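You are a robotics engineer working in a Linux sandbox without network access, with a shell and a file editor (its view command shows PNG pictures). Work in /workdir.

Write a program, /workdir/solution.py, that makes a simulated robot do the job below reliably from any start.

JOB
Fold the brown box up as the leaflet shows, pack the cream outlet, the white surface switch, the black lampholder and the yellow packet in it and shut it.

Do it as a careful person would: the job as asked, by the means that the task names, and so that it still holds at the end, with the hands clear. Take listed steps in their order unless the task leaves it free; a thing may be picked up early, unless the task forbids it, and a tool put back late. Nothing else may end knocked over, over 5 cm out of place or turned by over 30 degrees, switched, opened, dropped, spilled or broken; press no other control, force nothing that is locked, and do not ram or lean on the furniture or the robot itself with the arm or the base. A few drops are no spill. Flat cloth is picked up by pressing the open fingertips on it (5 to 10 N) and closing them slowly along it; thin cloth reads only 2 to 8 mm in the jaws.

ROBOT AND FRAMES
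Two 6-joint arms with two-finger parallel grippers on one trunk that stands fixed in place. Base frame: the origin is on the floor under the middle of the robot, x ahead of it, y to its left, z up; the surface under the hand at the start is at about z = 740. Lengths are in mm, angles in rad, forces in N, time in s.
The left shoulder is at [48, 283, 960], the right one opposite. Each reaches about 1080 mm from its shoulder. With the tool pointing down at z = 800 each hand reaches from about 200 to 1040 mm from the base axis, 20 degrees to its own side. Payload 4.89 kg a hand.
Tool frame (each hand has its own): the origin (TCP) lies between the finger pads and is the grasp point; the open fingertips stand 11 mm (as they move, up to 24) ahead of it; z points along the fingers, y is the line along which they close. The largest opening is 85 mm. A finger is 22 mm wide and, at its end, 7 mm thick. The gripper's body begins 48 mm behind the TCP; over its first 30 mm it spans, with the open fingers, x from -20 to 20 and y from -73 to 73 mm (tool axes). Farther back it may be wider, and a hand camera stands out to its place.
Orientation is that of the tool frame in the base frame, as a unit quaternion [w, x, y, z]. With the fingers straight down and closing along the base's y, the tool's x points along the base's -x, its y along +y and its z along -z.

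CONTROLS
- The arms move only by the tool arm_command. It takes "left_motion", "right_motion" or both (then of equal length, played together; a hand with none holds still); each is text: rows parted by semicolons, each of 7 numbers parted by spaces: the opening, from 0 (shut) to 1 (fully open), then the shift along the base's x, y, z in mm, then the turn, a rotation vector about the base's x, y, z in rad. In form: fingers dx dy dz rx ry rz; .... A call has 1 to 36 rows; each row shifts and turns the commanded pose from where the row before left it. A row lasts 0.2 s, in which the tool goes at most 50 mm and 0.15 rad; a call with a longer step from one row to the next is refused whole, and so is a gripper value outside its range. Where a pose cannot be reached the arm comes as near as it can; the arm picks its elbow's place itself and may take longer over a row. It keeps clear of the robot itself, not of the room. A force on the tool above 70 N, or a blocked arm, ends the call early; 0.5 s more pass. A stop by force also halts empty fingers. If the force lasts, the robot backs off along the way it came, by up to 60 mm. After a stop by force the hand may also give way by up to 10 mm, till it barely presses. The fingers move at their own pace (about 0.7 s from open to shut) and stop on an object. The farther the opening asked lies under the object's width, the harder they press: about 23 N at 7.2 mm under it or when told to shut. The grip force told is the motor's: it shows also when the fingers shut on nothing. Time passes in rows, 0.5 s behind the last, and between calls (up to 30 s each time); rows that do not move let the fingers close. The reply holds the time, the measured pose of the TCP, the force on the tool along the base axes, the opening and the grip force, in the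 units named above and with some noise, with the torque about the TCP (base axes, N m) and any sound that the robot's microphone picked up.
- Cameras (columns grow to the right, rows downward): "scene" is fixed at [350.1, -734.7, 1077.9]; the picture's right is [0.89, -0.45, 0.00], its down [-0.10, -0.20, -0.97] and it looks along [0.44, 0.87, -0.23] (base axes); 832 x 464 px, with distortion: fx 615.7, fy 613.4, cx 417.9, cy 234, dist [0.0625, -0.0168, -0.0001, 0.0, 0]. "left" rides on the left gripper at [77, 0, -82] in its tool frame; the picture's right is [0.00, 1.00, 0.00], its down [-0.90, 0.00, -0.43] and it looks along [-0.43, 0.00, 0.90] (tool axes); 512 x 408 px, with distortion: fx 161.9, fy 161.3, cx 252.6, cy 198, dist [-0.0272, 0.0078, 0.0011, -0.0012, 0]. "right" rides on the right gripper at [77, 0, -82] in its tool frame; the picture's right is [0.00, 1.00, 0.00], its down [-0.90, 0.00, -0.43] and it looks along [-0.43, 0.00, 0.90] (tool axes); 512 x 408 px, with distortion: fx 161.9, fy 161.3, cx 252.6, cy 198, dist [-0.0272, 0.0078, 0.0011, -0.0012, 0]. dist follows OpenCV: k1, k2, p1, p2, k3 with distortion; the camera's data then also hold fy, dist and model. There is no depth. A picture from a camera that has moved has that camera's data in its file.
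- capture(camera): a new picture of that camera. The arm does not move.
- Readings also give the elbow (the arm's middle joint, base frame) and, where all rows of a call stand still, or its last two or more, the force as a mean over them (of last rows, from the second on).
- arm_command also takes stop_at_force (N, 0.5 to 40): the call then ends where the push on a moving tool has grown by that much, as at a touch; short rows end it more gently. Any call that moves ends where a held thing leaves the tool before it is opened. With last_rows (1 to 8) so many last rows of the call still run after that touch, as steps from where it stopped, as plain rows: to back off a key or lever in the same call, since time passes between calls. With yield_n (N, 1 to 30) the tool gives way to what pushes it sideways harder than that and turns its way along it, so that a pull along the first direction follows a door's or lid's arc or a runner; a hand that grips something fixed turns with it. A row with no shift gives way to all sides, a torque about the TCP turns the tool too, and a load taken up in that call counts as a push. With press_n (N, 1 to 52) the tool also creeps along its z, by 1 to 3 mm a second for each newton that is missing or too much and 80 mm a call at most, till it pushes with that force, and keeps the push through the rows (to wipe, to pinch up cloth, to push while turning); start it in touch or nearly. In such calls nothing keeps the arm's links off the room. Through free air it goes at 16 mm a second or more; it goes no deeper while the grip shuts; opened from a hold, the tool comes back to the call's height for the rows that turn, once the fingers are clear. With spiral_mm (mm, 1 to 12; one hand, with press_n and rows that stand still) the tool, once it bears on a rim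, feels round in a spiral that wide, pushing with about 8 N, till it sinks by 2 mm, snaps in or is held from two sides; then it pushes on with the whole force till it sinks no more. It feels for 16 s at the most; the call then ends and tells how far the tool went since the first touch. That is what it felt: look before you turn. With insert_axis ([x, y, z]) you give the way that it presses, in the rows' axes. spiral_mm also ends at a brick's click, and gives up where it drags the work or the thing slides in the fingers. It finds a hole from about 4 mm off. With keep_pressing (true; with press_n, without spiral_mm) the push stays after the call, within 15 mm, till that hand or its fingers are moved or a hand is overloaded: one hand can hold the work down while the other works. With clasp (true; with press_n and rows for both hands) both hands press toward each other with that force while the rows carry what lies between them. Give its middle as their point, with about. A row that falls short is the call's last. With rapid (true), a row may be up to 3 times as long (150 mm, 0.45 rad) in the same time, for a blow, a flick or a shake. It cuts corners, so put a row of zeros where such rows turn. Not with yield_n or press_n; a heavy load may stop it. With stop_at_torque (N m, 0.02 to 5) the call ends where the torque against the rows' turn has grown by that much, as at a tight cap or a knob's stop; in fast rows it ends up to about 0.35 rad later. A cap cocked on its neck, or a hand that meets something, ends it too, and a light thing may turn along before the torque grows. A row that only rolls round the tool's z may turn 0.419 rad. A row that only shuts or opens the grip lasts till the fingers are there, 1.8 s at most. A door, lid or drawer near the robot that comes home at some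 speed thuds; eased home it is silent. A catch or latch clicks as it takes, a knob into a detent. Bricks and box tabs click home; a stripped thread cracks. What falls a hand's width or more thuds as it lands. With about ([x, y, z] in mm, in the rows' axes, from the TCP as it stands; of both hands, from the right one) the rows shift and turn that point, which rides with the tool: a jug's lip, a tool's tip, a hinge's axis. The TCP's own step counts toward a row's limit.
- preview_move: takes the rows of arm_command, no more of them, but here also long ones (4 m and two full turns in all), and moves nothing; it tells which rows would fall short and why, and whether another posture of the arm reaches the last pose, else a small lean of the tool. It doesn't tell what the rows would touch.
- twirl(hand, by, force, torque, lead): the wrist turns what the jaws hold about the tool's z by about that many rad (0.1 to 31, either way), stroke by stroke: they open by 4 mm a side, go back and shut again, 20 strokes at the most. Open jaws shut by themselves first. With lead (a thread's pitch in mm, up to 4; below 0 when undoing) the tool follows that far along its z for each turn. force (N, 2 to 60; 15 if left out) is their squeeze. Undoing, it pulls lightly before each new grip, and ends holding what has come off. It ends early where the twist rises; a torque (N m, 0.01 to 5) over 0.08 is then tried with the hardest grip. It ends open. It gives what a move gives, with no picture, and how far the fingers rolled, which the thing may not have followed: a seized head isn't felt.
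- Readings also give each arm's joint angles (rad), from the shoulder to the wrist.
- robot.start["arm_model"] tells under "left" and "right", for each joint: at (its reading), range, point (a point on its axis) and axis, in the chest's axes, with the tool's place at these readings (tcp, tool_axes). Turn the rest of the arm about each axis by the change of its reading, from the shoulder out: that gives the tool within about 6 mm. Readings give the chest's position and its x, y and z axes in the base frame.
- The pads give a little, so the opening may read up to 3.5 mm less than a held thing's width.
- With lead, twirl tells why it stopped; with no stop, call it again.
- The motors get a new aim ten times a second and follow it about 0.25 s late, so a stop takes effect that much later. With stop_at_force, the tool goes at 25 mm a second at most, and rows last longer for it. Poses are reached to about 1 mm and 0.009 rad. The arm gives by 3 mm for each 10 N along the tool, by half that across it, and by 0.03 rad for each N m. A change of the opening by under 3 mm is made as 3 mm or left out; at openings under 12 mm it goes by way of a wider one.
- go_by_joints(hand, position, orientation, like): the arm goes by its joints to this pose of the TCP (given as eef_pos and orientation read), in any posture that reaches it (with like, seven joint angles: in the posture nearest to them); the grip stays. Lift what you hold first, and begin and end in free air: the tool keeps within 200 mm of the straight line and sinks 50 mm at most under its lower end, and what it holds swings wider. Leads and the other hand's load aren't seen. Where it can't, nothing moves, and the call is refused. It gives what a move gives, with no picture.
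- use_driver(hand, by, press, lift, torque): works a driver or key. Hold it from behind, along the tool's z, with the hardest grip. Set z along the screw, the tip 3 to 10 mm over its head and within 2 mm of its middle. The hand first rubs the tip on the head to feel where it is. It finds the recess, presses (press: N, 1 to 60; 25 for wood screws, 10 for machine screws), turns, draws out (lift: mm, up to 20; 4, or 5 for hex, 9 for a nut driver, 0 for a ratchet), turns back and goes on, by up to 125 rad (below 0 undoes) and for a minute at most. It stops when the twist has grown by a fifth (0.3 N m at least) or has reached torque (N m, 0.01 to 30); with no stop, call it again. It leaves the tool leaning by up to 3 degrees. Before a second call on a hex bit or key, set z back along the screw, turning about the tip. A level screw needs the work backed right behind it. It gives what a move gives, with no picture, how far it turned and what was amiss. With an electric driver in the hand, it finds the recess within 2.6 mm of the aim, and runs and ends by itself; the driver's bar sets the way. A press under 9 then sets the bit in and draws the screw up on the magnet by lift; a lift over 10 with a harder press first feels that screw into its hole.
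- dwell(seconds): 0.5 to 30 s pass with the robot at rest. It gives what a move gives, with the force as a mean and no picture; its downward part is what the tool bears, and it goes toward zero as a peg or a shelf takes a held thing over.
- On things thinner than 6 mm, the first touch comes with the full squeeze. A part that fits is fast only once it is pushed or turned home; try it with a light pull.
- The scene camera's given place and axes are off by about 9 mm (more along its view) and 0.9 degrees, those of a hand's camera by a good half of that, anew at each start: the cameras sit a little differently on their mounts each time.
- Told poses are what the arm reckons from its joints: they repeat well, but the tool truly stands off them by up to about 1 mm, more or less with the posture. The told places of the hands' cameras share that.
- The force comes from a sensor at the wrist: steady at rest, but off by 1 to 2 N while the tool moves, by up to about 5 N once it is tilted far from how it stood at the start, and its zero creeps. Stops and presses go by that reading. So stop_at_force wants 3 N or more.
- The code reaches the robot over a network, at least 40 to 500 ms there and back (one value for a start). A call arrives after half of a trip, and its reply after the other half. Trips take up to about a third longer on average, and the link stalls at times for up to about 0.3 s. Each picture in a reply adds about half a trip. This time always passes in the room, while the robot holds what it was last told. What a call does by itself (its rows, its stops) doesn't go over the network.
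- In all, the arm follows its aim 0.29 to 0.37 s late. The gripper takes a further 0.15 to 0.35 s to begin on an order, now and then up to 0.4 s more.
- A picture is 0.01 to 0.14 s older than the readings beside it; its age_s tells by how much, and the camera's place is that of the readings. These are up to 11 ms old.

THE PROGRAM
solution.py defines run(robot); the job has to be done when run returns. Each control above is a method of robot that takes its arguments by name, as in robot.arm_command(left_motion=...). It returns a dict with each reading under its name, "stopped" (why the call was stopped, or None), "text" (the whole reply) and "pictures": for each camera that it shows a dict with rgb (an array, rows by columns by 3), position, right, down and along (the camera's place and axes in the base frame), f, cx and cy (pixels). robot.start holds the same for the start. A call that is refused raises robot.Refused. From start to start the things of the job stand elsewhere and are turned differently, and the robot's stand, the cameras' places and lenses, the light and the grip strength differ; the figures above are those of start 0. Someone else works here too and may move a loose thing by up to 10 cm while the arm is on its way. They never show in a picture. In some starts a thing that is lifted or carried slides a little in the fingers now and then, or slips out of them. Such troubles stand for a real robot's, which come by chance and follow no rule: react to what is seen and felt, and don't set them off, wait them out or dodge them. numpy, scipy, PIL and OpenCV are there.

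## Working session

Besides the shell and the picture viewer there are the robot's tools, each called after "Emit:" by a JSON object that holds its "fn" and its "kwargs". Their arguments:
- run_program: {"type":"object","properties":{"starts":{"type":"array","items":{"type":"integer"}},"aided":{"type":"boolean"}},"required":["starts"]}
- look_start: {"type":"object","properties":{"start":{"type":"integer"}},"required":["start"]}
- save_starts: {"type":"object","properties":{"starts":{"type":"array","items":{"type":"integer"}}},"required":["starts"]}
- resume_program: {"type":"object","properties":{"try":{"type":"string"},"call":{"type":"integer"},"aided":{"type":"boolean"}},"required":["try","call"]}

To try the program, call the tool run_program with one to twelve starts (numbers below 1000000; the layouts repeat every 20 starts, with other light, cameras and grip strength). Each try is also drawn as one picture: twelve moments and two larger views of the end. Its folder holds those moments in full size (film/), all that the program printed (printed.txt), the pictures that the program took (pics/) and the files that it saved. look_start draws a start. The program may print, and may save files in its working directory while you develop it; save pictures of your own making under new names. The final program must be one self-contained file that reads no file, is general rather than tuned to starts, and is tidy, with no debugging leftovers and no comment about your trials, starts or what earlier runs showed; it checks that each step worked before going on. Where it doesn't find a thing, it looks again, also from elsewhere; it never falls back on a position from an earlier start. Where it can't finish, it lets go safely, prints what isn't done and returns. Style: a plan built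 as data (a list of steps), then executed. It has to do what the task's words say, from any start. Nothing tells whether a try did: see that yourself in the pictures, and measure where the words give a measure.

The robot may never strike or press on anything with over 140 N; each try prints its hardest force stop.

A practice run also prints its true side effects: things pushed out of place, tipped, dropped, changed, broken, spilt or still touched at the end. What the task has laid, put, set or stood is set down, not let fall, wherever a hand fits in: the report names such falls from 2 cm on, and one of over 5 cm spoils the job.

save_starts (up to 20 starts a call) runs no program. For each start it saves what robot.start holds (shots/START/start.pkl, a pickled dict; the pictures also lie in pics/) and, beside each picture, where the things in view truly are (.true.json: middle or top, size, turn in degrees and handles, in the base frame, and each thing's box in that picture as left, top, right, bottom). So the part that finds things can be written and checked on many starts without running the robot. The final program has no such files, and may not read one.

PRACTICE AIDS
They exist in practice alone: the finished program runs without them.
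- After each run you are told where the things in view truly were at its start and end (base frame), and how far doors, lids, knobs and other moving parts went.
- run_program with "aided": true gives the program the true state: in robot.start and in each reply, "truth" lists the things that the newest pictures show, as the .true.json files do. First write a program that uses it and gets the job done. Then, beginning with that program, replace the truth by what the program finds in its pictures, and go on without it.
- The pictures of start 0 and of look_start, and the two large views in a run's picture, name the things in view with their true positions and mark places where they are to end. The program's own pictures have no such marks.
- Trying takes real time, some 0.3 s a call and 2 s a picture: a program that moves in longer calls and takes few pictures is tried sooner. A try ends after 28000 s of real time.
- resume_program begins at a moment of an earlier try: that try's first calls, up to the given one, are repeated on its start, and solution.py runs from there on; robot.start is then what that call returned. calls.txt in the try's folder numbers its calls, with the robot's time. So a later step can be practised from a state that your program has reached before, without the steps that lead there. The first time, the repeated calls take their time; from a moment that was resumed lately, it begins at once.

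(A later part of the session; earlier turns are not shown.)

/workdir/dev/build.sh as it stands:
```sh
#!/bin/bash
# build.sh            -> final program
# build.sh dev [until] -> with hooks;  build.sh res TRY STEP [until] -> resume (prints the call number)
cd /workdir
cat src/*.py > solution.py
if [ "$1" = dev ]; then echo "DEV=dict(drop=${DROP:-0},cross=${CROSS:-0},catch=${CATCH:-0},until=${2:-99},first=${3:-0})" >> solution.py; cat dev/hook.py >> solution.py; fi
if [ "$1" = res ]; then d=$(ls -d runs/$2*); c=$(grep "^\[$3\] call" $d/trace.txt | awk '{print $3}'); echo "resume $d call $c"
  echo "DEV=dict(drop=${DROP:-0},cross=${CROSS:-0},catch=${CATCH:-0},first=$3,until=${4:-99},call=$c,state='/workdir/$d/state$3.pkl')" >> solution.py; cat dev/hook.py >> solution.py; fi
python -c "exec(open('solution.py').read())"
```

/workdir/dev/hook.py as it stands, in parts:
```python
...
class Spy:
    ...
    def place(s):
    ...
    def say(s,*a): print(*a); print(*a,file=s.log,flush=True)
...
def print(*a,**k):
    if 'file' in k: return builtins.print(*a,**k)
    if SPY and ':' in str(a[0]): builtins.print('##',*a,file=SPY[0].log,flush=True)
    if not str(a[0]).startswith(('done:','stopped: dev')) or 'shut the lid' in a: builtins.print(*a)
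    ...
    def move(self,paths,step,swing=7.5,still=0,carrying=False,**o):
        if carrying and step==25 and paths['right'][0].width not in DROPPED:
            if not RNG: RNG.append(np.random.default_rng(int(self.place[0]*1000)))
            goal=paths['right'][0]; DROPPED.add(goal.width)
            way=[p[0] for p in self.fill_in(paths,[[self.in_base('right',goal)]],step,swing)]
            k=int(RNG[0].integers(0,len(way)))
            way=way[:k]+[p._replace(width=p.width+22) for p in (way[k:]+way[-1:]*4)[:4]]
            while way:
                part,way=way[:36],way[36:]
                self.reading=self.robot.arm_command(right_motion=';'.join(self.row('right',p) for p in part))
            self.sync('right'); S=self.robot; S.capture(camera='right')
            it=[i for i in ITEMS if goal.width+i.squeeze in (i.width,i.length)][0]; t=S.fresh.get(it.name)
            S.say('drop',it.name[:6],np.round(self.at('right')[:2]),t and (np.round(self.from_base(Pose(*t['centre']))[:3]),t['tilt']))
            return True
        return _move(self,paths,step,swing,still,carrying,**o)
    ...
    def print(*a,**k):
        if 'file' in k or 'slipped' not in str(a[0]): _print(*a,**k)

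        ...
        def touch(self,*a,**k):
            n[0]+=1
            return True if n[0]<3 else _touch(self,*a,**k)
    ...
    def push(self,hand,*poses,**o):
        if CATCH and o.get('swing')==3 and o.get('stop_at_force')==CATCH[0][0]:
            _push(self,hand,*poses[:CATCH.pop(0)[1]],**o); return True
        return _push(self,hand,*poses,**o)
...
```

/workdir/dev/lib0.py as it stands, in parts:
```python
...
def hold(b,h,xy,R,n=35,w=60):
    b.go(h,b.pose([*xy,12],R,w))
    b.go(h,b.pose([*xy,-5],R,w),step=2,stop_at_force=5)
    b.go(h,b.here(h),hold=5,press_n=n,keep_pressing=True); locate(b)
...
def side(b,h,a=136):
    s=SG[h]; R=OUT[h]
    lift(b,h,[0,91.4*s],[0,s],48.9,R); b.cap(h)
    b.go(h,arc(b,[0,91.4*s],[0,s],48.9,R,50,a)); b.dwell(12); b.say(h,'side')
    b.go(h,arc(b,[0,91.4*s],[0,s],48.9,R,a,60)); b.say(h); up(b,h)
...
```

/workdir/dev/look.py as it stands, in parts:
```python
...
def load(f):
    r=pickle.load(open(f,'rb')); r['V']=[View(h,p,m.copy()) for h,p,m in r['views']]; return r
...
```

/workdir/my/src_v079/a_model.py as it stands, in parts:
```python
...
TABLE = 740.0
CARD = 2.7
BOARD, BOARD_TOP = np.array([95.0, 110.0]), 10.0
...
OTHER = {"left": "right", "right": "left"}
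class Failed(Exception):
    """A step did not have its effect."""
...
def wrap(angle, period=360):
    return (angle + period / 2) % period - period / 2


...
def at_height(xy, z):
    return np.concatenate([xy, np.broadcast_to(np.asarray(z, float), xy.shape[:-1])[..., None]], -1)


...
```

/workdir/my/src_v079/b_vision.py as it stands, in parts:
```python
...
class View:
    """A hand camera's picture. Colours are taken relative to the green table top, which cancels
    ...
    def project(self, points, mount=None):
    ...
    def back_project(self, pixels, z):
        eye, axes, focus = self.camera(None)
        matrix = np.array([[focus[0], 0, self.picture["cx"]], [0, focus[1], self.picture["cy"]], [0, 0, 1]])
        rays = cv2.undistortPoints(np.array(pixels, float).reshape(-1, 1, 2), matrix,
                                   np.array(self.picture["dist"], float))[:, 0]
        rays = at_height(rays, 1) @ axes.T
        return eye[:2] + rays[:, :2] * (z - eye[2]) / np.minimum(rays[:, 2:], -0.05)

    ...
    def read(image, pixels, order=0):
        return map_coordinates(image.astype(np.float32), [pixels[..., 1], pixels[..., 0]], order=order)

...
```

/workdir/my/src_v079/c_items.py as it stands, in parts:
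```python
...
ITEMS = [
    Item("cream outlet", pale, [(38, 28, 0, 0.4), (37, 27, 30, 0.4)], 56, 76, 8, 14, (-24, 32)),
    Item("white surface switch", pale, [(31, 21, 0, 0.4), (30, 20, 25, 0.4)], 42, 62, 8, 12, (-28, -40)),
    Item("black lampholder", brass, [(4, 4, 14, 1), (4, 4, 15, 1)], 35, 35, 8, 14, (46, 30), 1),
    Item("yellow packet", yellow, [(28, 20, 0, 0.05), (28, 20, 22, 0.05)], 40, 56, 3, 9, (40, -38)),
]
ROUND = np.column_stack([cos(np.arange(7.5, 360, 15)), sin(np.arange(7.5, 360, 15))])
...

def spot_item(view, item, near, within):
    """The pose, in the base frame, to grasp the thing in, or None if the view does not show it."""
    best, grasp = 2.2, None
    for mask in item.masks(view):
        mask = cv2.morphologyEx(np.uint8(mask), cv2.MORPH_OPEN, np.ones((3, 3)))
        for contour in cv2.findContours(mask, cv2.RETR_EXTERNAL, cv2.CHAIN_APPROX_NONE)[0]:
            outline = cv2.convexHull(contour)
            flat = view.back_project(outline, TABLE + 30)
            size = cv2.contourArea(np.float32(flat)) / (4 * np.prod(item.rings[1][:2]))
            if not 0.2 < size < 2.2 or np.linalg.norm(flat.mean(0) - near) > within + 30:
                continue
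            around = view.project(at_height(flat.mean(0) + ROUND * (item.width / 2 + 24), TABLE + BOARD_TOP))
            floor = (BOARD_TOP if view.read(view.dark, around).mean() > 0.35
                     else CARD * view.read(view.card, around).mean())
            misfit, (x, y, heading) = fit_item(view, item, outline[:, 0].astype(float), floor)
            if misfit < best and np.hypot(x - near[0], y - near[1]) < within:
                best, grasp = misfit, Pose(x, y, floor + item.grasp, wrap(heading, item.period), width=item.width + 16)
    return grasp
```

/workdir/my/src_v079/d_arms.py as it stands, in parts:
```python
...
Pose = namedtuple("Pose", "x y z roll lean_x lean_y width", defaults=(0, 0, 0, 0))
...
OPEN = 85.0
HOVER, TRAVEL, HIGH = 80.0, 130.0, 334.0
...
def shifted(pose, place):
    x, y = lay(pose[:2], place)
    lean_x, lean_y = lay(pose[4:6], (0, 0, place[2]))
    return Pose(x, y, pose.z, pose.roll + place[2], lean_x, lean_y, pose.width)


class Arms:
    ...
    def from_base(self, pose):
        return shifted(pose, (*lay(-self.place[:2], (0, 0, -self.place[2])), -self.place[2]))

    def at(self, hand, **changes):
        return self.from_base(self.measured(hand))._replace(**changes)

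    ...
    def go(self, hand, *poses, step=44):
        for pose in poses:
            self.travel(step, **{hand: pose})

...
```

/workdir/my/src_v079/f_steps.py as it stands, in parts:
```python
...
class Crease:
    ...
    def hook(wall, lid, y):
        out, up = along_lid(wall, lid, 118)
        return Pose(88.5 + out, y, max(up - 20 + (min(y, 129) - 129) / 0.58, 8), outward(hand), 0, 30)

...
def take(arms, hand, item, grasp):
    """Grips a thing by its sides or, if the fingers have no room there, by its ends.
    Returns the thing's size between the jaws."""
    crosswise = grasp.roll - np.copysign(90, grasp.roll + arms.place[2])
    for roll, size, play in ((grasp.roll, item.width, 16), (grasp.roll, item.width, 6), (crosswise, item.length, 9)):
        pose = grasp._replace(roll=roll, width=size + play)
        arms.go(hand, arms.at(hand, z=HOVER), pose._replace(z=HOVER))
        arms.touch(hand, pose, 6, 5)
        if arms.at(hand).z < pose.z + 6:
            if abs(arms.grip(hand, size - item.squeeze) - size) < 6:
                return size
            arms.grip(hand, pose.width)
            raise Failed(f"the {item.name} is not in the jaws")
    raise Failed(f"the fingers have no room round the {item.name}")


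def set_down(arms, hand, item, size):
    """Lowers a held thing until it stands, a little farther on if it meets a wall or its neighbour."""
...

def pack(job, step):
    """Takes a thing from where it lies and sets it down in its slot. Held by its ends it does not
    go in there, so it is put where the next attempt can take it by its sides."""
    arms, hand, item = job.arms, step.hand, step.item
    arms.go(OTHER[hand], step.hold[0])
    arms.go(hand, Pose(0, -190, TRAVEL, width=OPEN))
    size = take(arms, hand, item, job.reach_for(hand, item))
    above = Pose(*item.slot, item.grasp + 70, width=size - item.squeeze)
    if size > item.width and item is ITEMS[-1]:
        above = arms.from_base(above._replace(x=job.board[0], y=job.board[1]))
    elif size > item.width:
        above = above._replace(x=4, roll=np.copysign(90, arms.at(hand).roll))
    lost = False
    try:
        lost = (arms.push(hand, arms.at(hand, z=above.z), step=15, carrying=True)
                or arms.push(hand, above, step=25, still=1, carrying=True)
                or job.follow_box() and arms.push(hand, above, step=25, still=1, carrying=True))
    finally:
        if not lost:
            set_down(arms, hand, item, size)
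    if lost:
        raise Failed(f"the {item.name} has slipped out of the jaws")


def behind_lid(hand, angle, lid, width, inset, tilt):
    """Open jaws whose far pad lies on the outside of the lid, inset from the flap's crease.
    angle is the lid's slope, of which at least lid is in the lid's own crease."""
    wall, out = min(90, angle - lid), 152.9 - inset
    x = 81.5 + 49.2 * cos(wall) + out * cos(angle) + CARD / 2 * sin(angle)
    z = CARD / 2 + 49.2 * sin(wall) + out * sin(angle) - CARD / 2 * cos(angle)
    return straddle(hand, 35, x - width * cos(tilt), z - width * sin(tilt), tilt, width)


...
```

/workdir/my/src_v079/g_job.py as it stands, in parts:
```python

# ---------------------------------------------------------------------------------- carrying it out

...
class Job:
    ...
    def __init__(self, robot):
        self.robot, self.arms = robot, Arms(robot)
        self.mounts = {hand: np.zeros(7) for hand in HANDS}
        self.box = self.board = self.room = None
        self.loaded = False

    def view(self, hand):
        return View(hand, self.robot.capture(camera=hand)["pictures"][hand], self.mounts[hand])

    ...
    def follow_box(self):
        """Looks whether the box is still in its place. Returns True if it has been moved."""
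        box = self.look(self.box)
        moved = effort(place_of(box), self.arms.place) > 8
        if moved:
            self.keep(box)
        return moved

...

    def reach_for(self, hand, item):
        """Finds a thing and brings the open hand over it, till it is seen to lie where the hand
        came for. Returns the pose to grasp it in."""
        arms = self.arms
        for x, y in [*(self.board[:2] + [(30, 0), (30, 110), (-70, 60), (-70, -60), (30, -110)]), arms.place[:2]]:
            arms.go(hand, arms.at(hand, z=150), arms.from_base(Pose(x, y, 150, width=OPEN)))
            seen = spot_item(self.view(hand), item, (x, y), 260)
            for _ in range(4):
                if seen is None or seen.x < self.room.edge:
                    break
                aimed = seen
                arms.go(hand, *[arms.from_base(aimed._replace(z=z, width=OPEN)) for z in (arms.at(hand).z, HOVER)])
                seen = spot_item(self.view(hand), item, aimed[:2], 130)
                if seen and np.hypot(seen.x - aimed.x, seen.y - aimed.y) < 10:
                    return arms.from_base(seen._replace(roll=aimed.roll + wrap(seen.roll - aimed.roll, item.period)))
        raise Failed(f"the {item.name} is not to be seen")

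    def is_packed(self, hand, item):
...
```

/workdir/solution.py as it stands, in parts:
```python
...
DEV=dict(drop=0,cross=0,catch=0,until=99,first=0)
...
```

```bash
cd /workdir && python - <<'E'
p='dev/hook.py'; s=open(p).read()
s=s.replace("RNG.append(np.random.default_rng(int(self.place[0]*1000)))","RNG.append(np.random.default_rng(DEV['drop']))")
s=s.replace("            k=int(RNG[0].integers(0,len(way)))\n","""            y0=RNG[0].uniform(-165,-105); k=int(np.argmin([abs(self.from_base(p).y-y0) for p in way]))
""")
s=s.replace("S.say('drop',it.name[:6],np.round(self.at('right')[:2]),t and (np.round(self.from_base(Pose(*t['centre']))[:3]),t['tilt']))","S.say('drop',it.name[:6],round(y0),t and (np.round(self.from_base(Pose(*t['centre']))[:3]),t['tilt']))")
open(p,'w').write(s)
E
grep -h "^drop\|GAVE" runs/069*/trace.txt runs/07[0-3]*/trace.txt | head -40; DROP=1 dev/build.sh res 079_start423 12 16
```

```text
drop cream  [ 16. -86.] (array([  89., -219.,  755.]), 0)
drop white  [   2. -182.] (array([  61., -144.,  753.]), 180)
drop black  [ 47. -44.] (array([  71., -117.,  756.]), 0)
GAVE UP pack the black lampholder
drop yellow [ 29. -84.] (array([  12., -158.,  751.]), 0)
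drop cream  [-22.   8.] (array([ -4., -11., 758.]), 177)
drop white  [ -11. -128.] (array([  -3., -201.,  763.]), 0)
drop black  [ 55. -18.] (array([ 71., -84., 807.]), 3)
GAVE UP pack the black lampholder
drop yellow [ 48. -60.] (array([  77., -135.,  751.]), 0)
GAVE UP pack the yellow packet
drop cream  [ 59. -82.] (array([ 101., -130.,  755.]), 0)
GAVE UP pack the cream outlet
drop white  [  30. -115.] (array([  83., -203.,  763.]), 180)
drop black  [47.  5.] (array([ 30., -48., 765.]), 106)
GAVE UP pack the black lampholder
drop yellow [  57. -155.] (array([  66., -220.,  761.]), 0)
GAVE UP pack the yellow packet
drop cream  [ -0. -35.] (array([  57., -165.,  763.]), 165)
GAVE UP pack the cream outlet
drop white  [ -17. -109.] (array([ -69., -232.,  753.]), 0)
drop black  [52.  7.] (array([ 99., -67., 779.]), 74)
GAVE UP pack the black lampholder
drop yellow [  37. -134.] (array([  45., -205.,  784.]), 54)
GAVE UP pack the yellow packet
drop cream  [-25.  32.] (array([-34.,  36., 758.]), 0)
drop white  [-29. -40.] (array([-31., -69., 763.]), 92)
GAVE UP pack the white surface switch
drop black  [ 52. -41.] (array([  65., -119.,  756.]), 0)
GAVE UP pack the black lampholder
drop yellow [ 43. -62.] (array([  60., -156.,  764.]), 61)
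GAVE UP pack the yellow packet
drop cream  [ -4. -89.] (array([  15., -143.,  760.]), 10)
drop white  [-28. -40.] (array([-20., -59., 763.]), 93)
GAVE UP pack the white surface switch
drop black  [ -11. -127.] (array([ -39., -187.,  762.]), 106)
GAVE UP pack the black lampholder
drop yellow [ 31. -84.] (array([  19., -147.,  751.]), 0)
GAVE UP pack the cream outlet
GAVE UP pack the white surface switch
resume runs/079_start423 call 539
```

Emit:
{"fn": "resume_program", "kwargs": {"try": "079_start423", "call": 539, "aided": true}}

```text
start 423: the program ran to its end; ended at 1544 s after 272 calls; force stops 0; side effects: yellow packet was let fall 4 cm into its place; picture: runs/080_start423/film.png
truly, at the start (base frame, mm): brown box middle [683.0, 256.0, 741.0], turned -106.0 degrees; cream outlet middle [698.0, -27.0, 765.0], turned -21.0 degrees; brown box inside top [684.0, 255.0, 743.0], turned -106.0 degrees; white surface switch middle [784.0, -59.0, 763.0], turned -21.0 degrees; black lampholder middle [660.0, -125.0, 766.0], turned -21.0 degrees; yellow packet middle [746.0, -157.0, 761.0], turned -21.0 degrees; brown box left front ear middle [612.0, 397.0, 741.0], turned to -0.0 degrees (shut 90.0, open 0.0); brown box front wall middle [581.0, 285.0, 741.0], turned to -0.0 degrees (shut 90.0, open 0.0); brown box wall top middle [554.0, 293.0, 741.0], turned to -0.0 degrees (shut 90.0, open 0.0); brown box inner wall middle [528.0, 301.0, 741.0], turned to -0.0 degrees (shut 90.0, open 0.0); brown box left side middle [715.0, 367.0, 741.0], turned to 0.0 degrees (shut 90.0, open 0.0); brown box right front ear middle [547.0, 174.0, 741.0], turned to -0.0 degrees (shut 90.0, open 0.0); brown box right side middle [650.0, 144.0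, 741.0], turned to 0.0 degrees (shut 90.0, open 0.0); brown box left back ear middle [817.0, 337.0, 741.0], turned to 0.0 degrees (shut 90.0, open 0.0); brown box back wall middle [785.0, 226.0, 741.0], turned to -0.0 degrees (shut 90.0, open 0.0); brown box right back ear middle [751.0, 114.0, 741.0], turned to 0.0 degrees (shut 90.0, open 0.0)
truly, at the end (base frame, mm): brown box middle [584.0, 160.0, 741.0], turned -82.0 degrees; cream outlet middle [559.0, 187.0, 758.0], turned -80.0 degrees; brown box inside top [586.0, 160.0, 743.0], turned -82.0 degrees; white surface switch middle [561.0, 115.0, 756.0], turned 98.0 degrees; black lampholder middle [624.0, 195.0, 759.0], turned -96.0 degrees; yellow packet middle [652.0, 60.0, 760.0], turned -103.0 degrees; brown box lid flap middle [794.0, 190.0, 906.0], turned to 65.5 degrees (shut 90.0, open 0.0); brown box right lid wing middle [753.0, 97.0, 846.0], turned to 90.6 degrees (shut 90.0, open 0.0); brown box lid middle [752.0, 184.0, 831.0], turned to 8.3 degrees (shut 90.0, open 0.0); brown box left lid wing middle [728.0, 269.0, 846.0], turned to 89.9 degrees (shut 90.0, open 0.0); brown box right back ear middle [672.0, 108.0, 766.0], turned to 88.3 degrees (shut 90.0, open 0.0); brown box right side middle [598.0, 69.0, 766.0], turned to 89.1 degrees (shut 90.0, open 0.0); brown box wall top middle [507.0, 149.0, 791.0], turned to 88.7 degrees (shut 90.0, open 0.0); brown box back wall middle [684.0, 174.0, 757.0], turned to 40.3 degrees (shut 90.0, open 0.0); brown box left back ear middle [654.0, 235.0, 766.0], turned to 87.8 degrees (shut 90.0, open 0.0); brown box inner wall middle [511.0, 150.0, 767.0], turned to 90.4 degrees (shut 90.0, open 0.0)
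truly, parts that move: brown box left front ear turns from 90 (shut) to 0 (open) degrees: -0 at the start, -2.1 to 154.8 on the way, 89.6 at the end; brown box front wall turns from 90 (shut) to 0 (open) degrees: -0 at the start, -0 to 91.4 on the way, 89.4 at the end; brown box wall top turns from 90 (shut) to 0 (open) degrees: -0 at the start, -0 to 97.2 on the way, 88.7 at the end; brown box inner wall turns from 90 (shut) to 0 (open) degrees: -0 at the start, -0 to 108.7 on the way, 90.4 at the end; brown box left side turns from 90 (shut) to 0 (open) degrees: 0 at the start, 0 to 135.4 on the way, 89.1 at the end; brown box right front ear turns from 90 (shut) to 0 (open) degrees: -0 at the start, -0 to 154.8 on the way, 89.6 at the end; brown box right side turns from 90 (shut) to 0 (open) degrees: 0 at the start, 0 to 131.2 on the way, 89.1 at the end; brown box left back ear turns from 90 (shut) to 0 (open) degrees: 0 at the start, -2.1 to 154.8 on the way, 87.8 at the end
drop cream  -134 (array([  55., -137.,  764.]), 16)
pack the white surface switch: the white surface switch is not in the jaws
drop white  -108 (array([  15., -161.,  753.]), 180)
drop black  -156 (array([ -24., -117.,  756.]), 0)
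drop yellow -108 (array([  53., -108.,  760.]), 90)
pack the yellow packet: the yellow packet is not to be seen
pack the yellow packet: the yellow packet is not to be seen
pack the yellow packet: the yellow packet is not to be seen
pack the yellow packet: the yellow packet is not to be seen
GAVE UP pack the yellow packet
```

```bash
cd /workdir && ls runs/080_start423 | head -60 | tr '\n' ' '; cat dev/sv2.py; grep -n "spot\|drop" runs/080_start423/trace.txt | tail -40 | head -16
```

```text
calls.txt film film.png look0558.pkl look0595.pkl look0603.pkl look0620.pkl look0637.pkl look0652.pkl look0660.pkl look0678.pkl look0701.pkl look0709.pkl look0727.pkl look0749.pkl look0767.pkl look0785.pkl look0807.pkl pics printed.txt solution.py spot0546_1.pkl spot0549_2.pkl spot0559_3.pkl spot0563_4.pkl spot0566_5.pkl spot0569_6.pkl spot0572_7.pkl spot0575_8.pkl spot0578_9.pkl spot0581_10.pkl spot0583_11.pkl spot0585_12.pkl spot0588_13.pkl spot0604_14.pkl spot0609_15.pkl spot0612_16.pkl spot0621_17.pkl spot0625_18.pkl spot0628_19.pkl spot0638_20.pkl spot0642_21.pkl spot0645_22.pkl spot0661_23.pkl spot0666_24.pkl spot0669_25.pkl spot0679_26.pkl spot0683_27.pkl spot0685_28.pkl spot0688_29.pkl spot0710_30.pkl spot0715_31.pkl spot0718_32.pkl spot0728_33.pkl spot0732_34.pkl spot0735_35.pkl spot0738_36.pkl spot0740_37.pkl spot0742_38.pkl spot0744_39.pkl import sys,pickle,glob
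exec(''.join(open(f).read() for f in sorted(glob.glob('/workdir/src/*.py'))))
tiles=[]
for f in sys.argv[1:]:
    d=pickle.load(open(f,'rb')); v=View(*d['view']); item=[i for i in ITEMS if i.name==d['item']][0]
    im=v.picture['rgb'].copy(); r=spot_item(v,item,d['near'],d['within'])
    if r: cv2.circle(im,tuple(np.int32(v.project(np.array([r.x,r.y,TABLE+r.z]))).tolist()),14,(255,0,0))
    tiles.append(im)
tiles+=[tiles[0]*0]*(-len(tiles)%3)
cv2.imwrite('my/s.png',np.vstack([np.hstack(tiles[i:i+3]) for i in range(0,len(tiles),3)])[...,::-1])
134:drop black  -156 (array([ -24., -117.,  756.]), 0)
137:  679 spot black none
141:  683 spot black none
143:  685 spot black [577.4  40.2  14.4   0.1] err [0.4 0.2 0.1]
146:  688 spot black [575.4  40.3  14.8  -0.1] err [-1.6  0.3 -0.1]
166:  710 spot black [623.2 195.   16.   -0.3] err [-0.8 -0.  -0.3]
173:  715 spot yello [ 746.2 -157.9   19.    70.2] err [ 0.2 -0.9  1.2]
176:  718 spot yello [ 745.6 -157.3   19.    69.4] err [-0.4 -0.3  0.4]
182:drop yellow -108 (array([  53., -108.,  760.]), 90)
185:  728 spot yello none
189:  732 spot yello [651.   60.   19.   12.4] err [-1.   0.  25.4]
192:  735 spot yello none
195:  738 spot yello none
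197:  740 spot yello none
199:  742 spot yello none
201:  744 spot yello none
```

```bash
cd /workdir && ls runs/080_start423/spot07[2-4]* | tr '\n' ' '; python dev/sv2.py runs/080_start423/spot0566_5.pkl runs/080_start423/spot0688_29.pkl runs/080_start423/spot0728_33.pkl runs/080_start423/spot0732_34.pkl runs/080_start423/spot0735_35.pkl runs/080_start423/spot0744_39.pkl; sed -n 10,62p runs/080_start423/trace.txt | cut -c1-140
```

```text
runs/080_start423/spot0728_33.pkl runs/080_start423/spot0732_34.pkl runs/080_start423/spot0735_35.pkl runs/080_start423/spot0738_36.pkl runs/080_start423/spot0740_37.pkl runs/080_start423/spot0742_38.pkl runs/080_start423/spot0744_39.pkl runs/080_start423/spot0746_40.pkl   549 spot cream [696.4 -26.6  24.   69.4] err [-1.6  0.4  0.4]
550 1207s  r(84,-200,79.6 r61 l0,-0 w72) f[1,0,1]  
551 1210s stop_at_force r(84,-200,23.8 r61 l0,-0 w72) f[0,0,1]  
552 1212s  r(84,-200,24.0 r61 l0,-0 w55) f[0,0,1]  
553 1214s  r(84,-200,83.8 r61 l0,-0 w55) f[0,-1,0]  
554 1216s  r(25,-74,83.9 r27 l0,0 w71) f[1,0,1]  
drop cream  -134 (array([  55., -137.,  764.]), 16)
556 1218s  r(-24,32,79.1 r0 l0,-0 w85) f[0,0,1]  
  558 at [582.9 159.7   8.2] moved [-0.9  0.7 -0.2] err [-2.   0.1  0.2]  c0.000 1s
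  559 spot cream none
560 1221s  r(0,-191,131.1 r-0 l-0,0 w85) f[1,0,0]  
561 1222s  r(1,-191,149.6 r-0 l-0,0 w85) f[0,1,0]  
562 1224s  r(128,-270,150.0 r-8 l0,0 w85) f[1,0,1]  
  563 spot cream [657.9  28.6  24.   52.9] err [-0.1 -2.4 -0.1]
564 1227s  r(54,-140,149.6 r44 l0,0 w85) f[1,0,1]  
565 1228s  r(55,-139,80.0 r44 l0,0 w85) f[0,1,2]  
  566 spot cream none
567 1230s  r(55,-140,150.4 r44 l0,0 w85) f[1,0,1]  
568 1232s  r(145,-161,149.6 r-8 l0,-0 w85) f[1,1,1]  
  569 spot cream [657.6  30.7  24.   53.4] err [-0.4 -0.3  0.4]
570 1235s  r(54,-137,149.6 r45 l-0,-0 w85) f[0,1,0]  
571 1237s  r(55,-138,79.8 r45 l0,0 w85) f[1,0,0]  
  572 spot cream none
573 1238s  r(55,-138,150.4 r45 l0,0 w85) f[0,1,0]  
574 1241s  r(38,-196,149.7 r-8 l-0,-0 w85) f[1,1,0]  
  575 spot cream [656.1  30.2  24.   52. ] err [-1.9 -0.8 -1. ]
576 1243s  r(54,-137,149.2 r44 l-0,0 w85) f[1,0,1]  
577 1245s  r(53,-138,80.5 r43 l-0,0 w85) f[0,1,1]  
  578 spot cream none
579 1246s  r(53,-138,149.6 r43 l-0,0 w85) f[0,0,1]  
580 1249s  r(21,-314,150.5 r-9 l-0,-0 w85) f[0,0,1]  
  581 spot cream none
582 1251s  r(113,-379,150.1 r-8 l0,-0 w85) f[1,0,1]  
  583 spot cream none
584 1254s  r(-0,0,150.0 r-9 l0,0 w85) f[0,0,1]  
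  585 spot cream [660.   24.9  14.9  75. ] err [ 2.  -6.1 22. ]
586 1257s  r(57,-144,150.0 r67 l0,-0 w85) f[1,1,1]  
587 1258s  r(56,-144,80.2 r67 l0,-0 w85) f[1,0,1]  
  588 spot cream [656.   27.7  24.   51.8] err [-2.  -3.3 -1.2]
589 1261s  r(52,-140,79.8 r44 l-0,0 w72) f[1,1,1]  
590 1264s stop_at_force r(52,-140,23.7 r44 l-0,0 w72) f[1,1,2]  
591 1267s  r(52,-140,22.8 r44 l-0,0 w56) f[1,0,1]  
592 1268s  r(52,-140,84.0 r44 l-0,0 w56) f[1,0,0]  
593 1271s  r(-25,32,83.6 r-0 l0,-0 w56) f[1,0,0]  
  595 at [582.9 159.7   8.1] moved [-0.9  0.8 -0.2] err [-1.9  0.1  0.1]  c0.000 1s
596 1273s  r(-24,32,83.5 r-0 l0,-0 w56) f[1,0,0]  
597 1276s stop_at_force r(-24,32,27.2 r-0 l0,-0 w56) f[0,0,0]  
598 1277s stop_at_force r(-25,32,23.7 r-0 l0,-0 w56) f[1,1,1]  STOP
599 1280s  r(-24,32,24.2 r-0 l0,-0 w64) f[0,0,1]  
600 1281s  r(-25,32,80.0 r-0 l0,-0 w64) f[0,0,1]  
601 1282s  r(-25,32,79.8 r-0 l0,-0 w85) f[1,0,1]  
  603 at [582.8 159.8   8.2] moved [-0.9  0.8 -0.2] err [-1.8  0.2  0.1]  c0.000 1s
  604 spot cream [559.6 186.3  16.5  11.4] err [ 0.6 -0.7  1.4]
```

View /workdir/my/s.png

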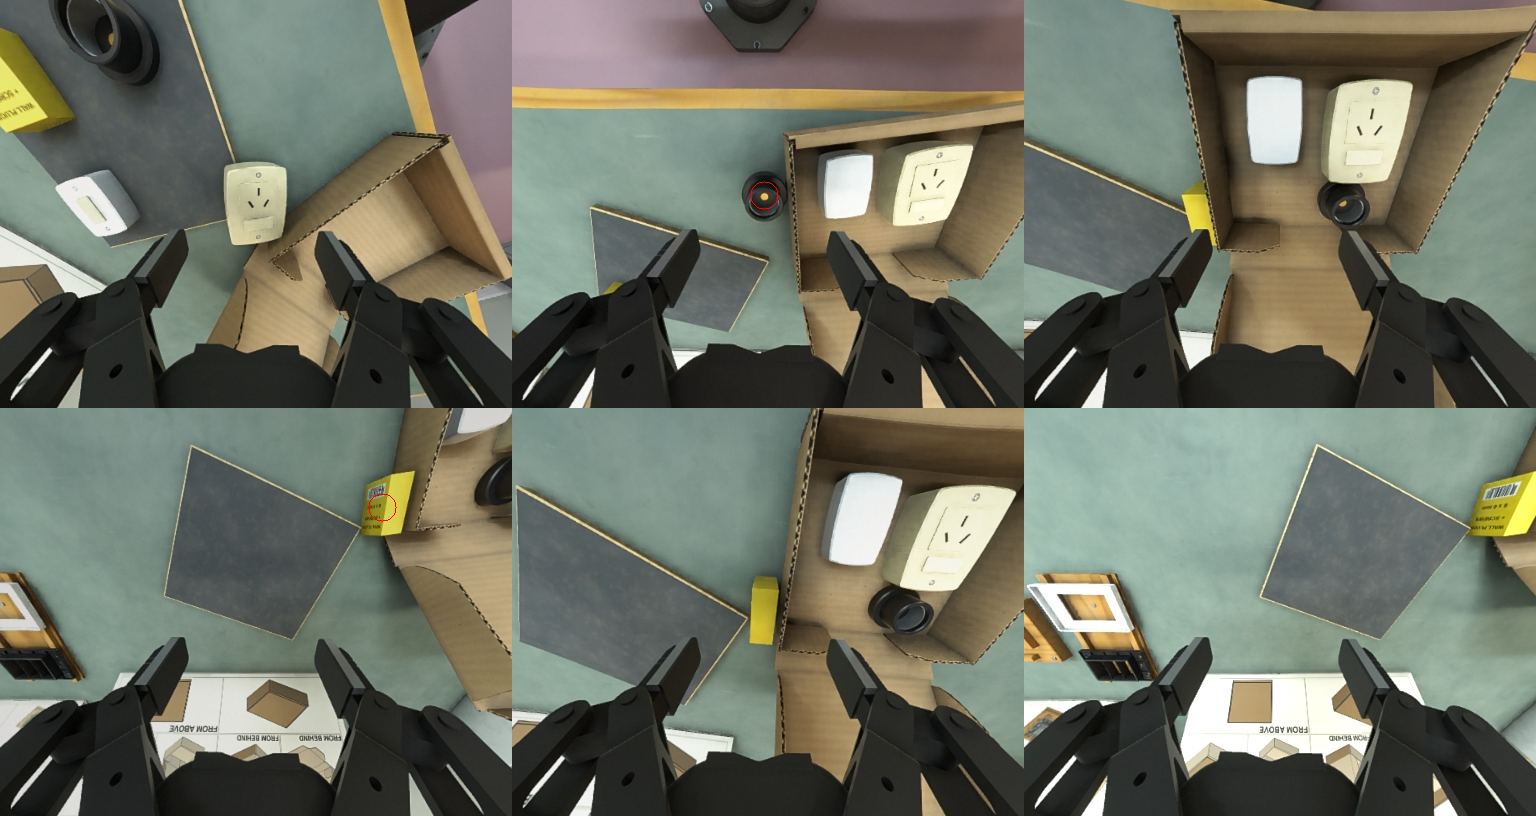

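```bash
cd /workdir && cat dev/respot.py; cat > dev/mis.py <<'E'
import sys,pickle,glob
exec(''.join(open(f).read() for f in sorted(glob.glob('/workdir/src/*.py'))))
np.set_printoptions(precision=1,suppress=True)
_fit=fit_item
def fit_item(view,item,outline,floor):
    r=_fit(view,item,outline,floor)
    if np.hypot(*(r[1][:2]-T['centre'][:2]))<25: print('   floor %.0f mis %.1f'%(floor,r[0]),r[1][:2]-T['centre'][:2],' alt',[round(float(_fit(view,item,outline,f)[0]),1) for f in (0,5,10,15)])
    return r
for f in sys.argv[1:]:
    d=pickle.load(open(f,'rb')); v=View(*d['view']); item=[i for i in ITEMS if i.name==d['item']][0]; T=d['truth'][item.name]
    print(f); spot_item(v,item,d['near'],d['within'])
E
python dev/mis.py runs/080_start423/spot05{63_4,66_5,72_7,88_13}.pkl runs/080_start423/spot07{32_34,35_35}.pkl
```

```text
import sys,pickle,glob
exec(''.join(open(f).read() for f in sorted(glob.glob('/workdir/src/*.py'))))
from multiprocessing import Pool
np.set_printoptions(precision=1,suppress=True,linewidth=200)
def one(f):
    d=pickle.load(open(f,'rb')); v=View(*d['view']); item=[i for i in ITEMS if i.name==d['item']][0]
    t=d['truth'][item.name]; r=spot_item(v,item,d['near'],d['within'])
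    if t is None: return None
    kind={260:'far',130:'close'}.get(d['within'],'slot')
    there=np.linalg.norm(np.array(t['centre'][:2])-d['near'])<d['within']
    if r is None: return f,item.name,kind,there,None
    fw=v.axes[:2,2]; a=np.degrees(np.arctan2(fw[1],fw[0]))
    e=lay(np.array([r.x,r.y])-t['centre'][:2],(0,0,-a))
    return f,item.name,kind,there,np.array([*e,wrap(r.roll-t['yaw']-90,item.period),r.z-item.grasp-(t['centre'][2]-740)])
fs=sorted(f for t in sys.argv[1:] for f in glob.glob(f'/workdir/runs/{t}*/spot*.pkl'))
R=[r for r in Pool(4).map(one,fs) if r]
for it in ITEMS:
    for k in ('far','close','slot'):
        S=[r for r in R if r[1]==it.name and r[2]==k]; E=np.array([r[4] for r in S if r[4] is not None])
        print(it.name[:6],k,len(S),'mean',E.mean(0),'sd',E.std(0),'max',abs(E[:,:3]).max(0),'missed',[r[0].split('runs/')[1] for r in S if r[3] and r[4] is None][:5])
print([(r[0].split('runs/')[1],r[2],int(np.hypot(*r[4][:2]))) for r in R if r[4] is not None and np.hypot(*r[4][:2])>15])
runs/080_start423/spot0563_4.pkl
   floor 10 mis 1.8 [-0.1 -2.4]  alt [3.7, 2.7, 1.8, 1.1]
   floor 0 mis 2.9 [-2.1  4.5]  alt [3.0, 2.2, 1.5, 1.0]
   floor 10 mis 3.1 [-1.1 -1.9]  alt [2.6, 2.6, 3.1, 4.0]
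runs/080_start423/spot0566_5.pkl
   floor 1 mis 3.9 [0.9 2.4]  alt [4.2, 3.0, 2.0, 1.5]
   floor 1 mis 3.4 [0.9 2.3]  alt [3.6, 2.5, 1.7, 1.6]
   floor 1 mis 3.0 [1.2 1.8]  alt [3.1, 2.6, 2.6, 3.0]
runs/080_start423/spot0572_7.pkl
   floor 1 mis 4.0 [0.6 2.2]  alt [4.3, 3.1, 2.0, 1.4]
   floor 1 mis 3.5 [0.4 2. ]  alt [3.7, 2.6, 1.8, 1.6]
   floor 1 mis 3.1 [0.8 1.3]  alt [3.2, 2.7, 2.7, 3.2]
runs/080_start423/spot0588_13.pkl
   floor 1 mis 3.6 [-0.2  2.7]  alt [3.8, 2.6, 1.5, 1.0]
   floor 1 mis 3.2 [-0.4  2.5]  alt [3.4, 2.3, 1.4, 1.1]
   floor 10 mis 2.2 [-2.  -3.3]  alt [2.9, 2.3, 2.2, 2.6]
runs/080_start423/spot0732_34.pkl
   floor 10 mis 1.5 [-1.  0.]  alt [2.8, 2.0, 1.5, 1.1]
   floor 10 mis 1.5 [-1.  0.]  alt [2.8, 2.0, 1.5, 1.1]
runs/080_start423/spot0735_35.pkl
   floor 1 mis 4.2 [6.5 0.8]  alt [4.3, 4.1, 4.2, 4.6]
   floor 1 mis 4.2 [6.5 0.8]  alt [4.3, 4.1, 4.2, 4.6]
```

```bash
cd /workdir && python - <<'E'
p='src/c_items.py'; s=open(p).read()
a=s.index('def spot_item(')
s=s[:a]+'''def outlines(view, item):
    for mask in item.masks(view):
        mask = cv2.morphologyEx(np.uint8(mask), cv2.MORPH_OPEN, np.ones((3, 3)))
        for contour in cv2.findContours(mask, cv2.RETR_EXTERNAL, cv2.CHAIN_APPROX_NONE)[0]:
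            yield cv2.convexHull(contour)[:, 0].astype(float)


def spot_item(view, item, near, within):
    """The pose, in the base frame, to grasp the thing in, or None if the view does not show it."""
    best, grasp = 2.2, None
    for outline in outlines(view, item):
        flat = view.back_project(outline, TABLE + 30)
        size = cv2.contourArea(np.float32(flat)) / (4 * np.prod(item.rings[0][:2]))
        if not 0.19 < size < 2.2 or np.linalg.norm(flat.mean(0) - near) > within + 30:
            continue
        around = view.project(at_height(flat.mean(0) + ROUND * (item.width / 2 + 24), TABLE + BOARD_TOP))
        dark, card = (view.read(kind, around).mean() for kind in (view.dark, view.card))
        for floor in {BOARD_TOP if dark > share else CARD * card for share in (0.15, 0.35)}:
            misfit, (x, y, heading) = fit_item(view, item, outline, floor)
            if misfit < best and np.hypot(x - near[0], y - near[1]) < within:
                best, grasp = misfit, Pose(x, y, floor + item.grasp, wrap(heading, item.period))
    return grasp
'''
s=s.replace('''def fit_item(''','''def on_its_side(item):
    """An oblong thing as it is when it stands or leans on its long side. It is then gripped by its ends."""
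    (a, b, _, roundness), (_, _, height, _) = item.rings
    return item._replace(rings=[(b + 5, a + 1, 0, roundness), (height / 2 - 1, a - 1, 2 * b, roundness)],
                         width=item.length, length=height, grasp=2 * b - 18)


def fit_item(''',1)
open(p,'w').write(s)
E
cat > dev/tumb.py <<'E'
import sys,pickle,glob
exec(''.join(open(f).read() for f in sorted(glob.glob('/workdir/src/*.py'))))
from multiprocessing import Pool
np.set_printoptions(precision=1,suppress=True,linewidth=200)
def one(f):
    d=pickle.load(open(f,'rb')); v=View(*d['view']); item=[i for i in ITEMS if i.name==d['item']][0]; t=d['truth'][item.name]
    if item.period==1 or t is None or d['within']<100: return
    o=f"{f.split('runs/')[1]} {item.name[:5]} w{d['within']} tilt{t['tilt']} z{t['centre'][2]:.0f}"; show=10<t['tilt']<170
    for it,k in ((item,90),(on_its_side(item),0)):
        r=spot_item(v,it,d['near'],d['within'])
        e=None if r is None else np.array([*(np.array([r.x,r.y])-t['centre'][:2]),wrap(r.roll-t['yaw']-k,180),r.z])
        o+=f' {e}'; show|=e is not None and np.hypot(*e[:2])>20
    return o if show else None
fs=sorted(f for t in sys.argv[1:] for f in glob.glob(f'/workdir/runs/{t}*/spot*.pkl'))
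last={}
for o in Pool(2).map(one,fs):
    if o:
        k=(o.split('/')[0],o.split()[1]); last[k]=last.get(k,0)+1
        if last[k]<=int(__import__('os').environ.get('N',7)): print(o)
E
python dev/tumb.py 080 069
```

```text
069_start325/spot0528_4.pkl cream w260 tilt177 z758 None [ 10.4 -38.4  51.   39.9]
069_start325/spot0750_57.pkl yello w260 tilt90 z763 None None
069_start325/spot0752_58.pkl yello w260 tilt90 z763 None [ 2.  -4.3 74.2 32. ]
069_start325/spot0754_59.pkl yello w260 tilt90 z763 None [-1.5 -5.5 74.7 32. ]
069_start325/spot0756_60.pkl yello w260 tilt90 z763 None None
069_start325/spot0758_61.pkl yello w260 tilt90 z763 None None
069_start325/spot0760_62.pkl yello w260 tilt90 z763 None [-1.1 -0.8 78.1 32. ]
069_start325/spot0768_64.pkl yello w260 tilt90 z763 None None
069_start330/spot0687_20.pkl white w130 tilt180 z763 [ 2.1 -0.3 -0.6 22. ] [  9.2  60.6 -26.7  34. ]
069_start330/spot0841_59.pkl yello w260 tilt90 z763 None None
069_start330/spot0843_60.pkl yello w260 tilt90 z763 None [  2.   -7.1 -47.3  32. ]
069_start330/spot0845_61.pkl yello w260 tilt90 z763 None [ -1.3  -8.  -45.9  32. ]
069_start330/spot0847_62.pkl yello w260 tilt90 z763 None None
069_start330/spot0849_63.pkl yello w260 tilt90 z763 None None
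069_start330/spot0851_64.pkl yello w260 tilt90 z763 None [  3.3  -0.9 -45.1  24.4]
069_start330/spot0859_66.pkl yello w260 tilt90 z763 None None
069_start333/spot0517_4.pkl cream w260 tilt165 z763 [-1.6 -3.9 -4.9 24. ] [-3.3 -5.2 -8.5 38. ]
069_start333/spot0520_5.pkl cream w130 tilt165 z763 [-0.3  1.7 -3.1 14.6] [-16.8  -4.8  -7.9  48. ]
069_start333/spot0531_7.pkl cream w260 tilt165 z763 [-1.8 -4.  -5.1 24. ] [-3.5 -5.3 -8.7 38. ]
069_start333/spot0534_8.pkl cream w130 tilt165 z763 [-3.4 -0.8 -2.6 24. ] [-16.7  -2.8  -7.3  48. ]
069_start333/spot0545_10.pkl cream w260 tilt165 z763 [-1.7 -3.6 -5.7 24. ] [-3.3 -5.  -9.3 38. ]
069_start333/spot0548_11.pkl cream w130 tilt165 z763 [ 0.4  0.6 -1.7 14.4] [-16.8  -2.3 -10.8  48. ]
069_start333/spot0559_13.pkl cream w260 tilt165 z763 [-1.5 -3.9 -5.4 24. ] [-3.2 -5.2 -9.1 38. ]
069_start333/spot0577_17.pkl white w130 tilt0 z763 [ 1.5 -1.9 -0.6 22. ] [ 13.5 122.6 -86.8  34. ]
069_start333/spot0755_65.pkl yello w260 tilt54 z784 None None
069_start333/spot0757_66.pkl yello w260 tilt54 z784 None None
069_start333/spot0759_67.pkl yello w260 tilt54 z784 None [  9.8   0.8 -44.5  32. ]
069_start333/spot0761_68.pkl yello w260 tilt54 z784 None None
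069_start333/spot0763_69.pkl yello w260 tilt54 z784 None None
069_start333/spot0765_70.pkl yello w260 tilt54 z784 None None
069_start333/spot0773_72.pkl yello w260 tilt54 z784 None None
069_start336/spot0607_12.pkl white w260 tilt92 z763 None [ 1.  -1.4 35.3 26.1]
069_start336/spot0609_13.pkl white w260 tilt92 z763 None [ 0.3  0.  35.2 25.9]
069_start336/spot0611_14.pkl white w260 tilt92 z763 [ 9.  10.4 38.5 14.1] [-1.2 -1.8 33.9 26.1]
069_start336/spot0614_15.pkl white w130 tilt92 z763 None [-1.  -0.5 32.3 25.8]
069_start336/spot0617_16.pkl white w260 tilt92 z763 None None
069_start336/spot0619_17.pkl white w260 tilt92 z763 None [ 277.1 -295.8  -47.7   24.5]
069_start336/spot0621_18.pkl white w260 tilt92 z763 None [-0.7 -2.2 36.  25.9]
069_start336/spot0791_65.pkl yello w260 tilt61 z764 None [-1.8 -1.1  3.  32. ]
069_start336/spot0793_66.pkl yello w260 tilt61 z764 None [ 1.5  4.2 -9.3 32. ]
069_start336/spot0795_67.pkl yello w260 tilt61 z764 None [-4.4 -0.7 -2.9 32. ]
069_start336/spot0797_68.pkl yello w260 tilt61 z764 [-9.6  3.9 77.9 19. ] None
069_start336/spot0800_69.pkl yello w130 tilt61 z764 [ 1.   0.8 -6.6 19. ] [-2.2 -0.  -0.  32. ]
069_start336/spot0802_70.pkl yello w130 tilt61 z764 None [-1.7  5.9 -1.  32. ]
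069_start336/spot0805_71.pkl yello w260 tilt61 z764 None [-4.  -7.7  1.5 32. ]
069_start337/spot0561_11.pkl white w260 tilt93 z763 None [ -1.4  -2.1 -10.1  26.4]
069_start337/spot0563_12.pkl white w260 tilt93 z763 None [ -0.8  -0.3 -11.9  26. ]
069_start337/spot0565_13.pkl white w260 tilt93 z763 None [ -2.1  -1.6 -13.8  25.8]
069_start337/spot0567_14.pkl white w260 tilt93 z763 None None
069_start337/spot0569_15.pkl white w260 tilt93 z763 None None
069_start337/spot0571_16.pkl white w260 tilt93 z763 [  3.4  -4.8 -15.6  14.6] [ -1.   -1.3 -14.   26.4]
069_start337/spot0574_17.pkl white w130 tilt93 z763 None [ -1.3  -2.2 -11.1  25.9]
080_start423/spot0563_4.pkl cream w260 tilt16 z764 [-0.4 -2.9  1.1 24. ] None
080_start423/spot0566_5.pkl cream w130 tilt16 z764 [-2.1 -1.7 -2.1 24. ] [ -8.7  -6.4 -19.3  38.7]
080_start423/spot0569_6.pkl cream w260 tilt16 z764 [-0.4 -0.3  0.4 24. ] None
080_start423/spot0572_7.pkl cream w130 tilt16 z764 [-2.5 -1.8 -1.9 24. ] [ -8.6  -6.4 -19.9  38.9]
080_start423/spot0575_8.pkl cream w260 tilt16 z764 [-1.9 -0.  -0.5 24. ] [-11.4  -7.5  -7.1  48. ]
080_start423/spot0578_9.pkl cream w130 tilt16 z764 [-1.8 -1.1 -1.3 24. ] None
080_start423/spot0581_10.pkl cream w260 tilt16 z764 [-1.3 -1.2 -2.5 24. ] None
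080_start423/spot0732_34.pkl yello w260 tilt90 z760 [-1.   0.  25.4 19. ] [ 0.8 -6.1 23.  32. ]
080_start423/spot0735_35.pkl yello w130 tilt90 z760 None [-5.1 -1.  21.5 32. ]
080_start423/spot0738_36.pkl yello w260 tilt90 z760 None [ 0.7 -2.5 16.7 32. ]
080_start423/spot0740_37.pkl yello w260 tilt90 z760 None [-2.3 -3.4 23.1 32. ]
080_start423/spot0742_38.pkl yello w260 tilt90 z760 None [-3.6 -8.5 21.1 32. ]
080_start423/spot0744_39.pkl yello w260 tilt90 z760 None [  2.9 -19.6  47.8  32. ]
080_start423/spot0746_40.pkl yello w260 tilt90 z760 None [-0.1 -0.1 28.9 23.6]
```

```bash
cd /workdir && python - <<'E'
p='src/f_steps.py'; s=open(p).read()
s=s.replace("pose = grasp._replace(roll=roll, width=size + play)","pose = grasp._replace(roll=roll, width=min(size + play, OPEN))")
a=s.index('def pack(job, step):'); b=s.index('def behind_lid(')
s=s[:a]+'''def carry(job, hand, item, size, goal):
    """Lifts a held thing over the box's walls and sets it down at the goal."""
    arms, lost = job.arms, False
    above = goal._replace(z=item.grasp + 70, width=size - item.squeeze)
    try:
        lost = (arms.push(hand, arms.at(hand, z=above.z), step=15, carrying=True)
                or arms.push(hand, above, step=25, still=1, carrying=True)
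                or job.follow_box() and arms.push(hand, above, step=25, still=1, carrying=True))
    finally:
        if not lost:
            set_down(arms, hand, item, size)
    if lost:
        raise Failed(f"the {item.name} has slipped out of the jaws")


def lay_flat(job, hand, item):
    """Looks for a thing that has tumbled on its way to the box, takes it back and tips it over there."""
    arms, home, standing = job.arms, job.homes.get(item.name), on_its_side(item)

    def beside_home(out, z=BOARD_TOP + item.width - 9):
        return arms.from_base(shifted(Pose(out, 0, z), (home.x, home.y, wrap(home.roll + 90, 180))))

    grasp = None
    if home and item.length > item.width:
        grasp = job.reach_for(hand, standing, np.linspace(arms.place[:2], home[:2], 5), 100)
    if not grasp:
        raise Failed(f"the {item.name} is not to be seen")
    carry(job, hand, standing, take(arms, hand, standing, grasp), beside_home(20))
    arms.go(hand, arms.at(hand, z=HOVER), beside_home(56, HOVER))
    arms.touch(hand, beside_home(56), 5, 5)
    arms.touch(hand, beside_home(10), 6)


def pack(job, step):
    """Takes a thing from where it lies and sets it down in its slot. Held by its ends it does not
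    go in there, so it is put where the next attempt can take it by its sides."""
    arms, hand, item = job.arms, step.hand, step.item
    arms.go(OTHER[hand], step.hold[0])
    arms.go(hand, Pose(0, -190, TRAVEL, width=OPEN))
    round_board = job.board[:2] + [(30, 0), (30, 110), (-70, 60), (-70, -60), (30, -110)]
    grasp = job.reach_for(hand, item, [*round_board, arms.place[:2]], 260)
    if not grasp:
        lay_flat(job, hand, item)
        return
    job.homes.setdefault(item.name, shifted(grasp, arms.place))
    size, goal = take(arms, hand, item, grasp), Pose(*item.slot, 0)
    if size > item.width and item is ITEMS[-1]:
        goal = arms.from_base(Pose(*job.board[:2], 0))
    elif size > item.width:
        goal = goal._replace(x=4, roll=np.copysign(90, arms.at(hand).roll))
    carry(job, hand, item, size, goal)


'''+s[b:]
open(p,'w').write(s)
p='src/g_job.py'; s=open(p).read()
a=s.index('    def reach_for('); b=s.index('            arms.go(hand, arms.at(hand, z=150)')
s=s[:a]+'''    def reach_for(self, hand, item, places, within):
        """Looks for a thing round each of the places and brings the open hand over it, till it is seen
        to lie where the hand came for. Returns the pose to grasp it in, or None if it is not found."""
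        arms = self.arms
        for x, y in places:
'''+s[b:]
s=s.replace("item, (x, y), 260)","item, (x, y), within)")
s=s.replace('''        raise Failed(f"the {item.name} is not to be seen")\n''','''        return None\n''')
s=s.replace("        self.loaded = False\n","        self.loaded, self.homes = False, {}\n")
s=s.replace("# ---------------------------------------------------------------------------------- carrying it out","# -------------------------------------------------------------------------------- carrying it out")
open(p,'w').write(s)
p='dev/hook.py'; s=open(p).read()
s=s.replace("        if carrying and step==25 and paths['right'][0].width not in DROPPED:","        if carrying and step==25 and paths['right'][0].width not in DROPPED and paths['right'][0].width in [i.width-i.squeeze for i in ITEMS if i.period>1 or DEV['drop']>50]:")
s=s.replace("y0=RNG[0].uniform(-165,-105)","y0=RNG[0].uniform(-125,-85)")
open(p,'w').write(s)
E
DROP=1 dev/build.sh res 079_start423 12 16
```

```text
resume runs/079_start423 call 539
```

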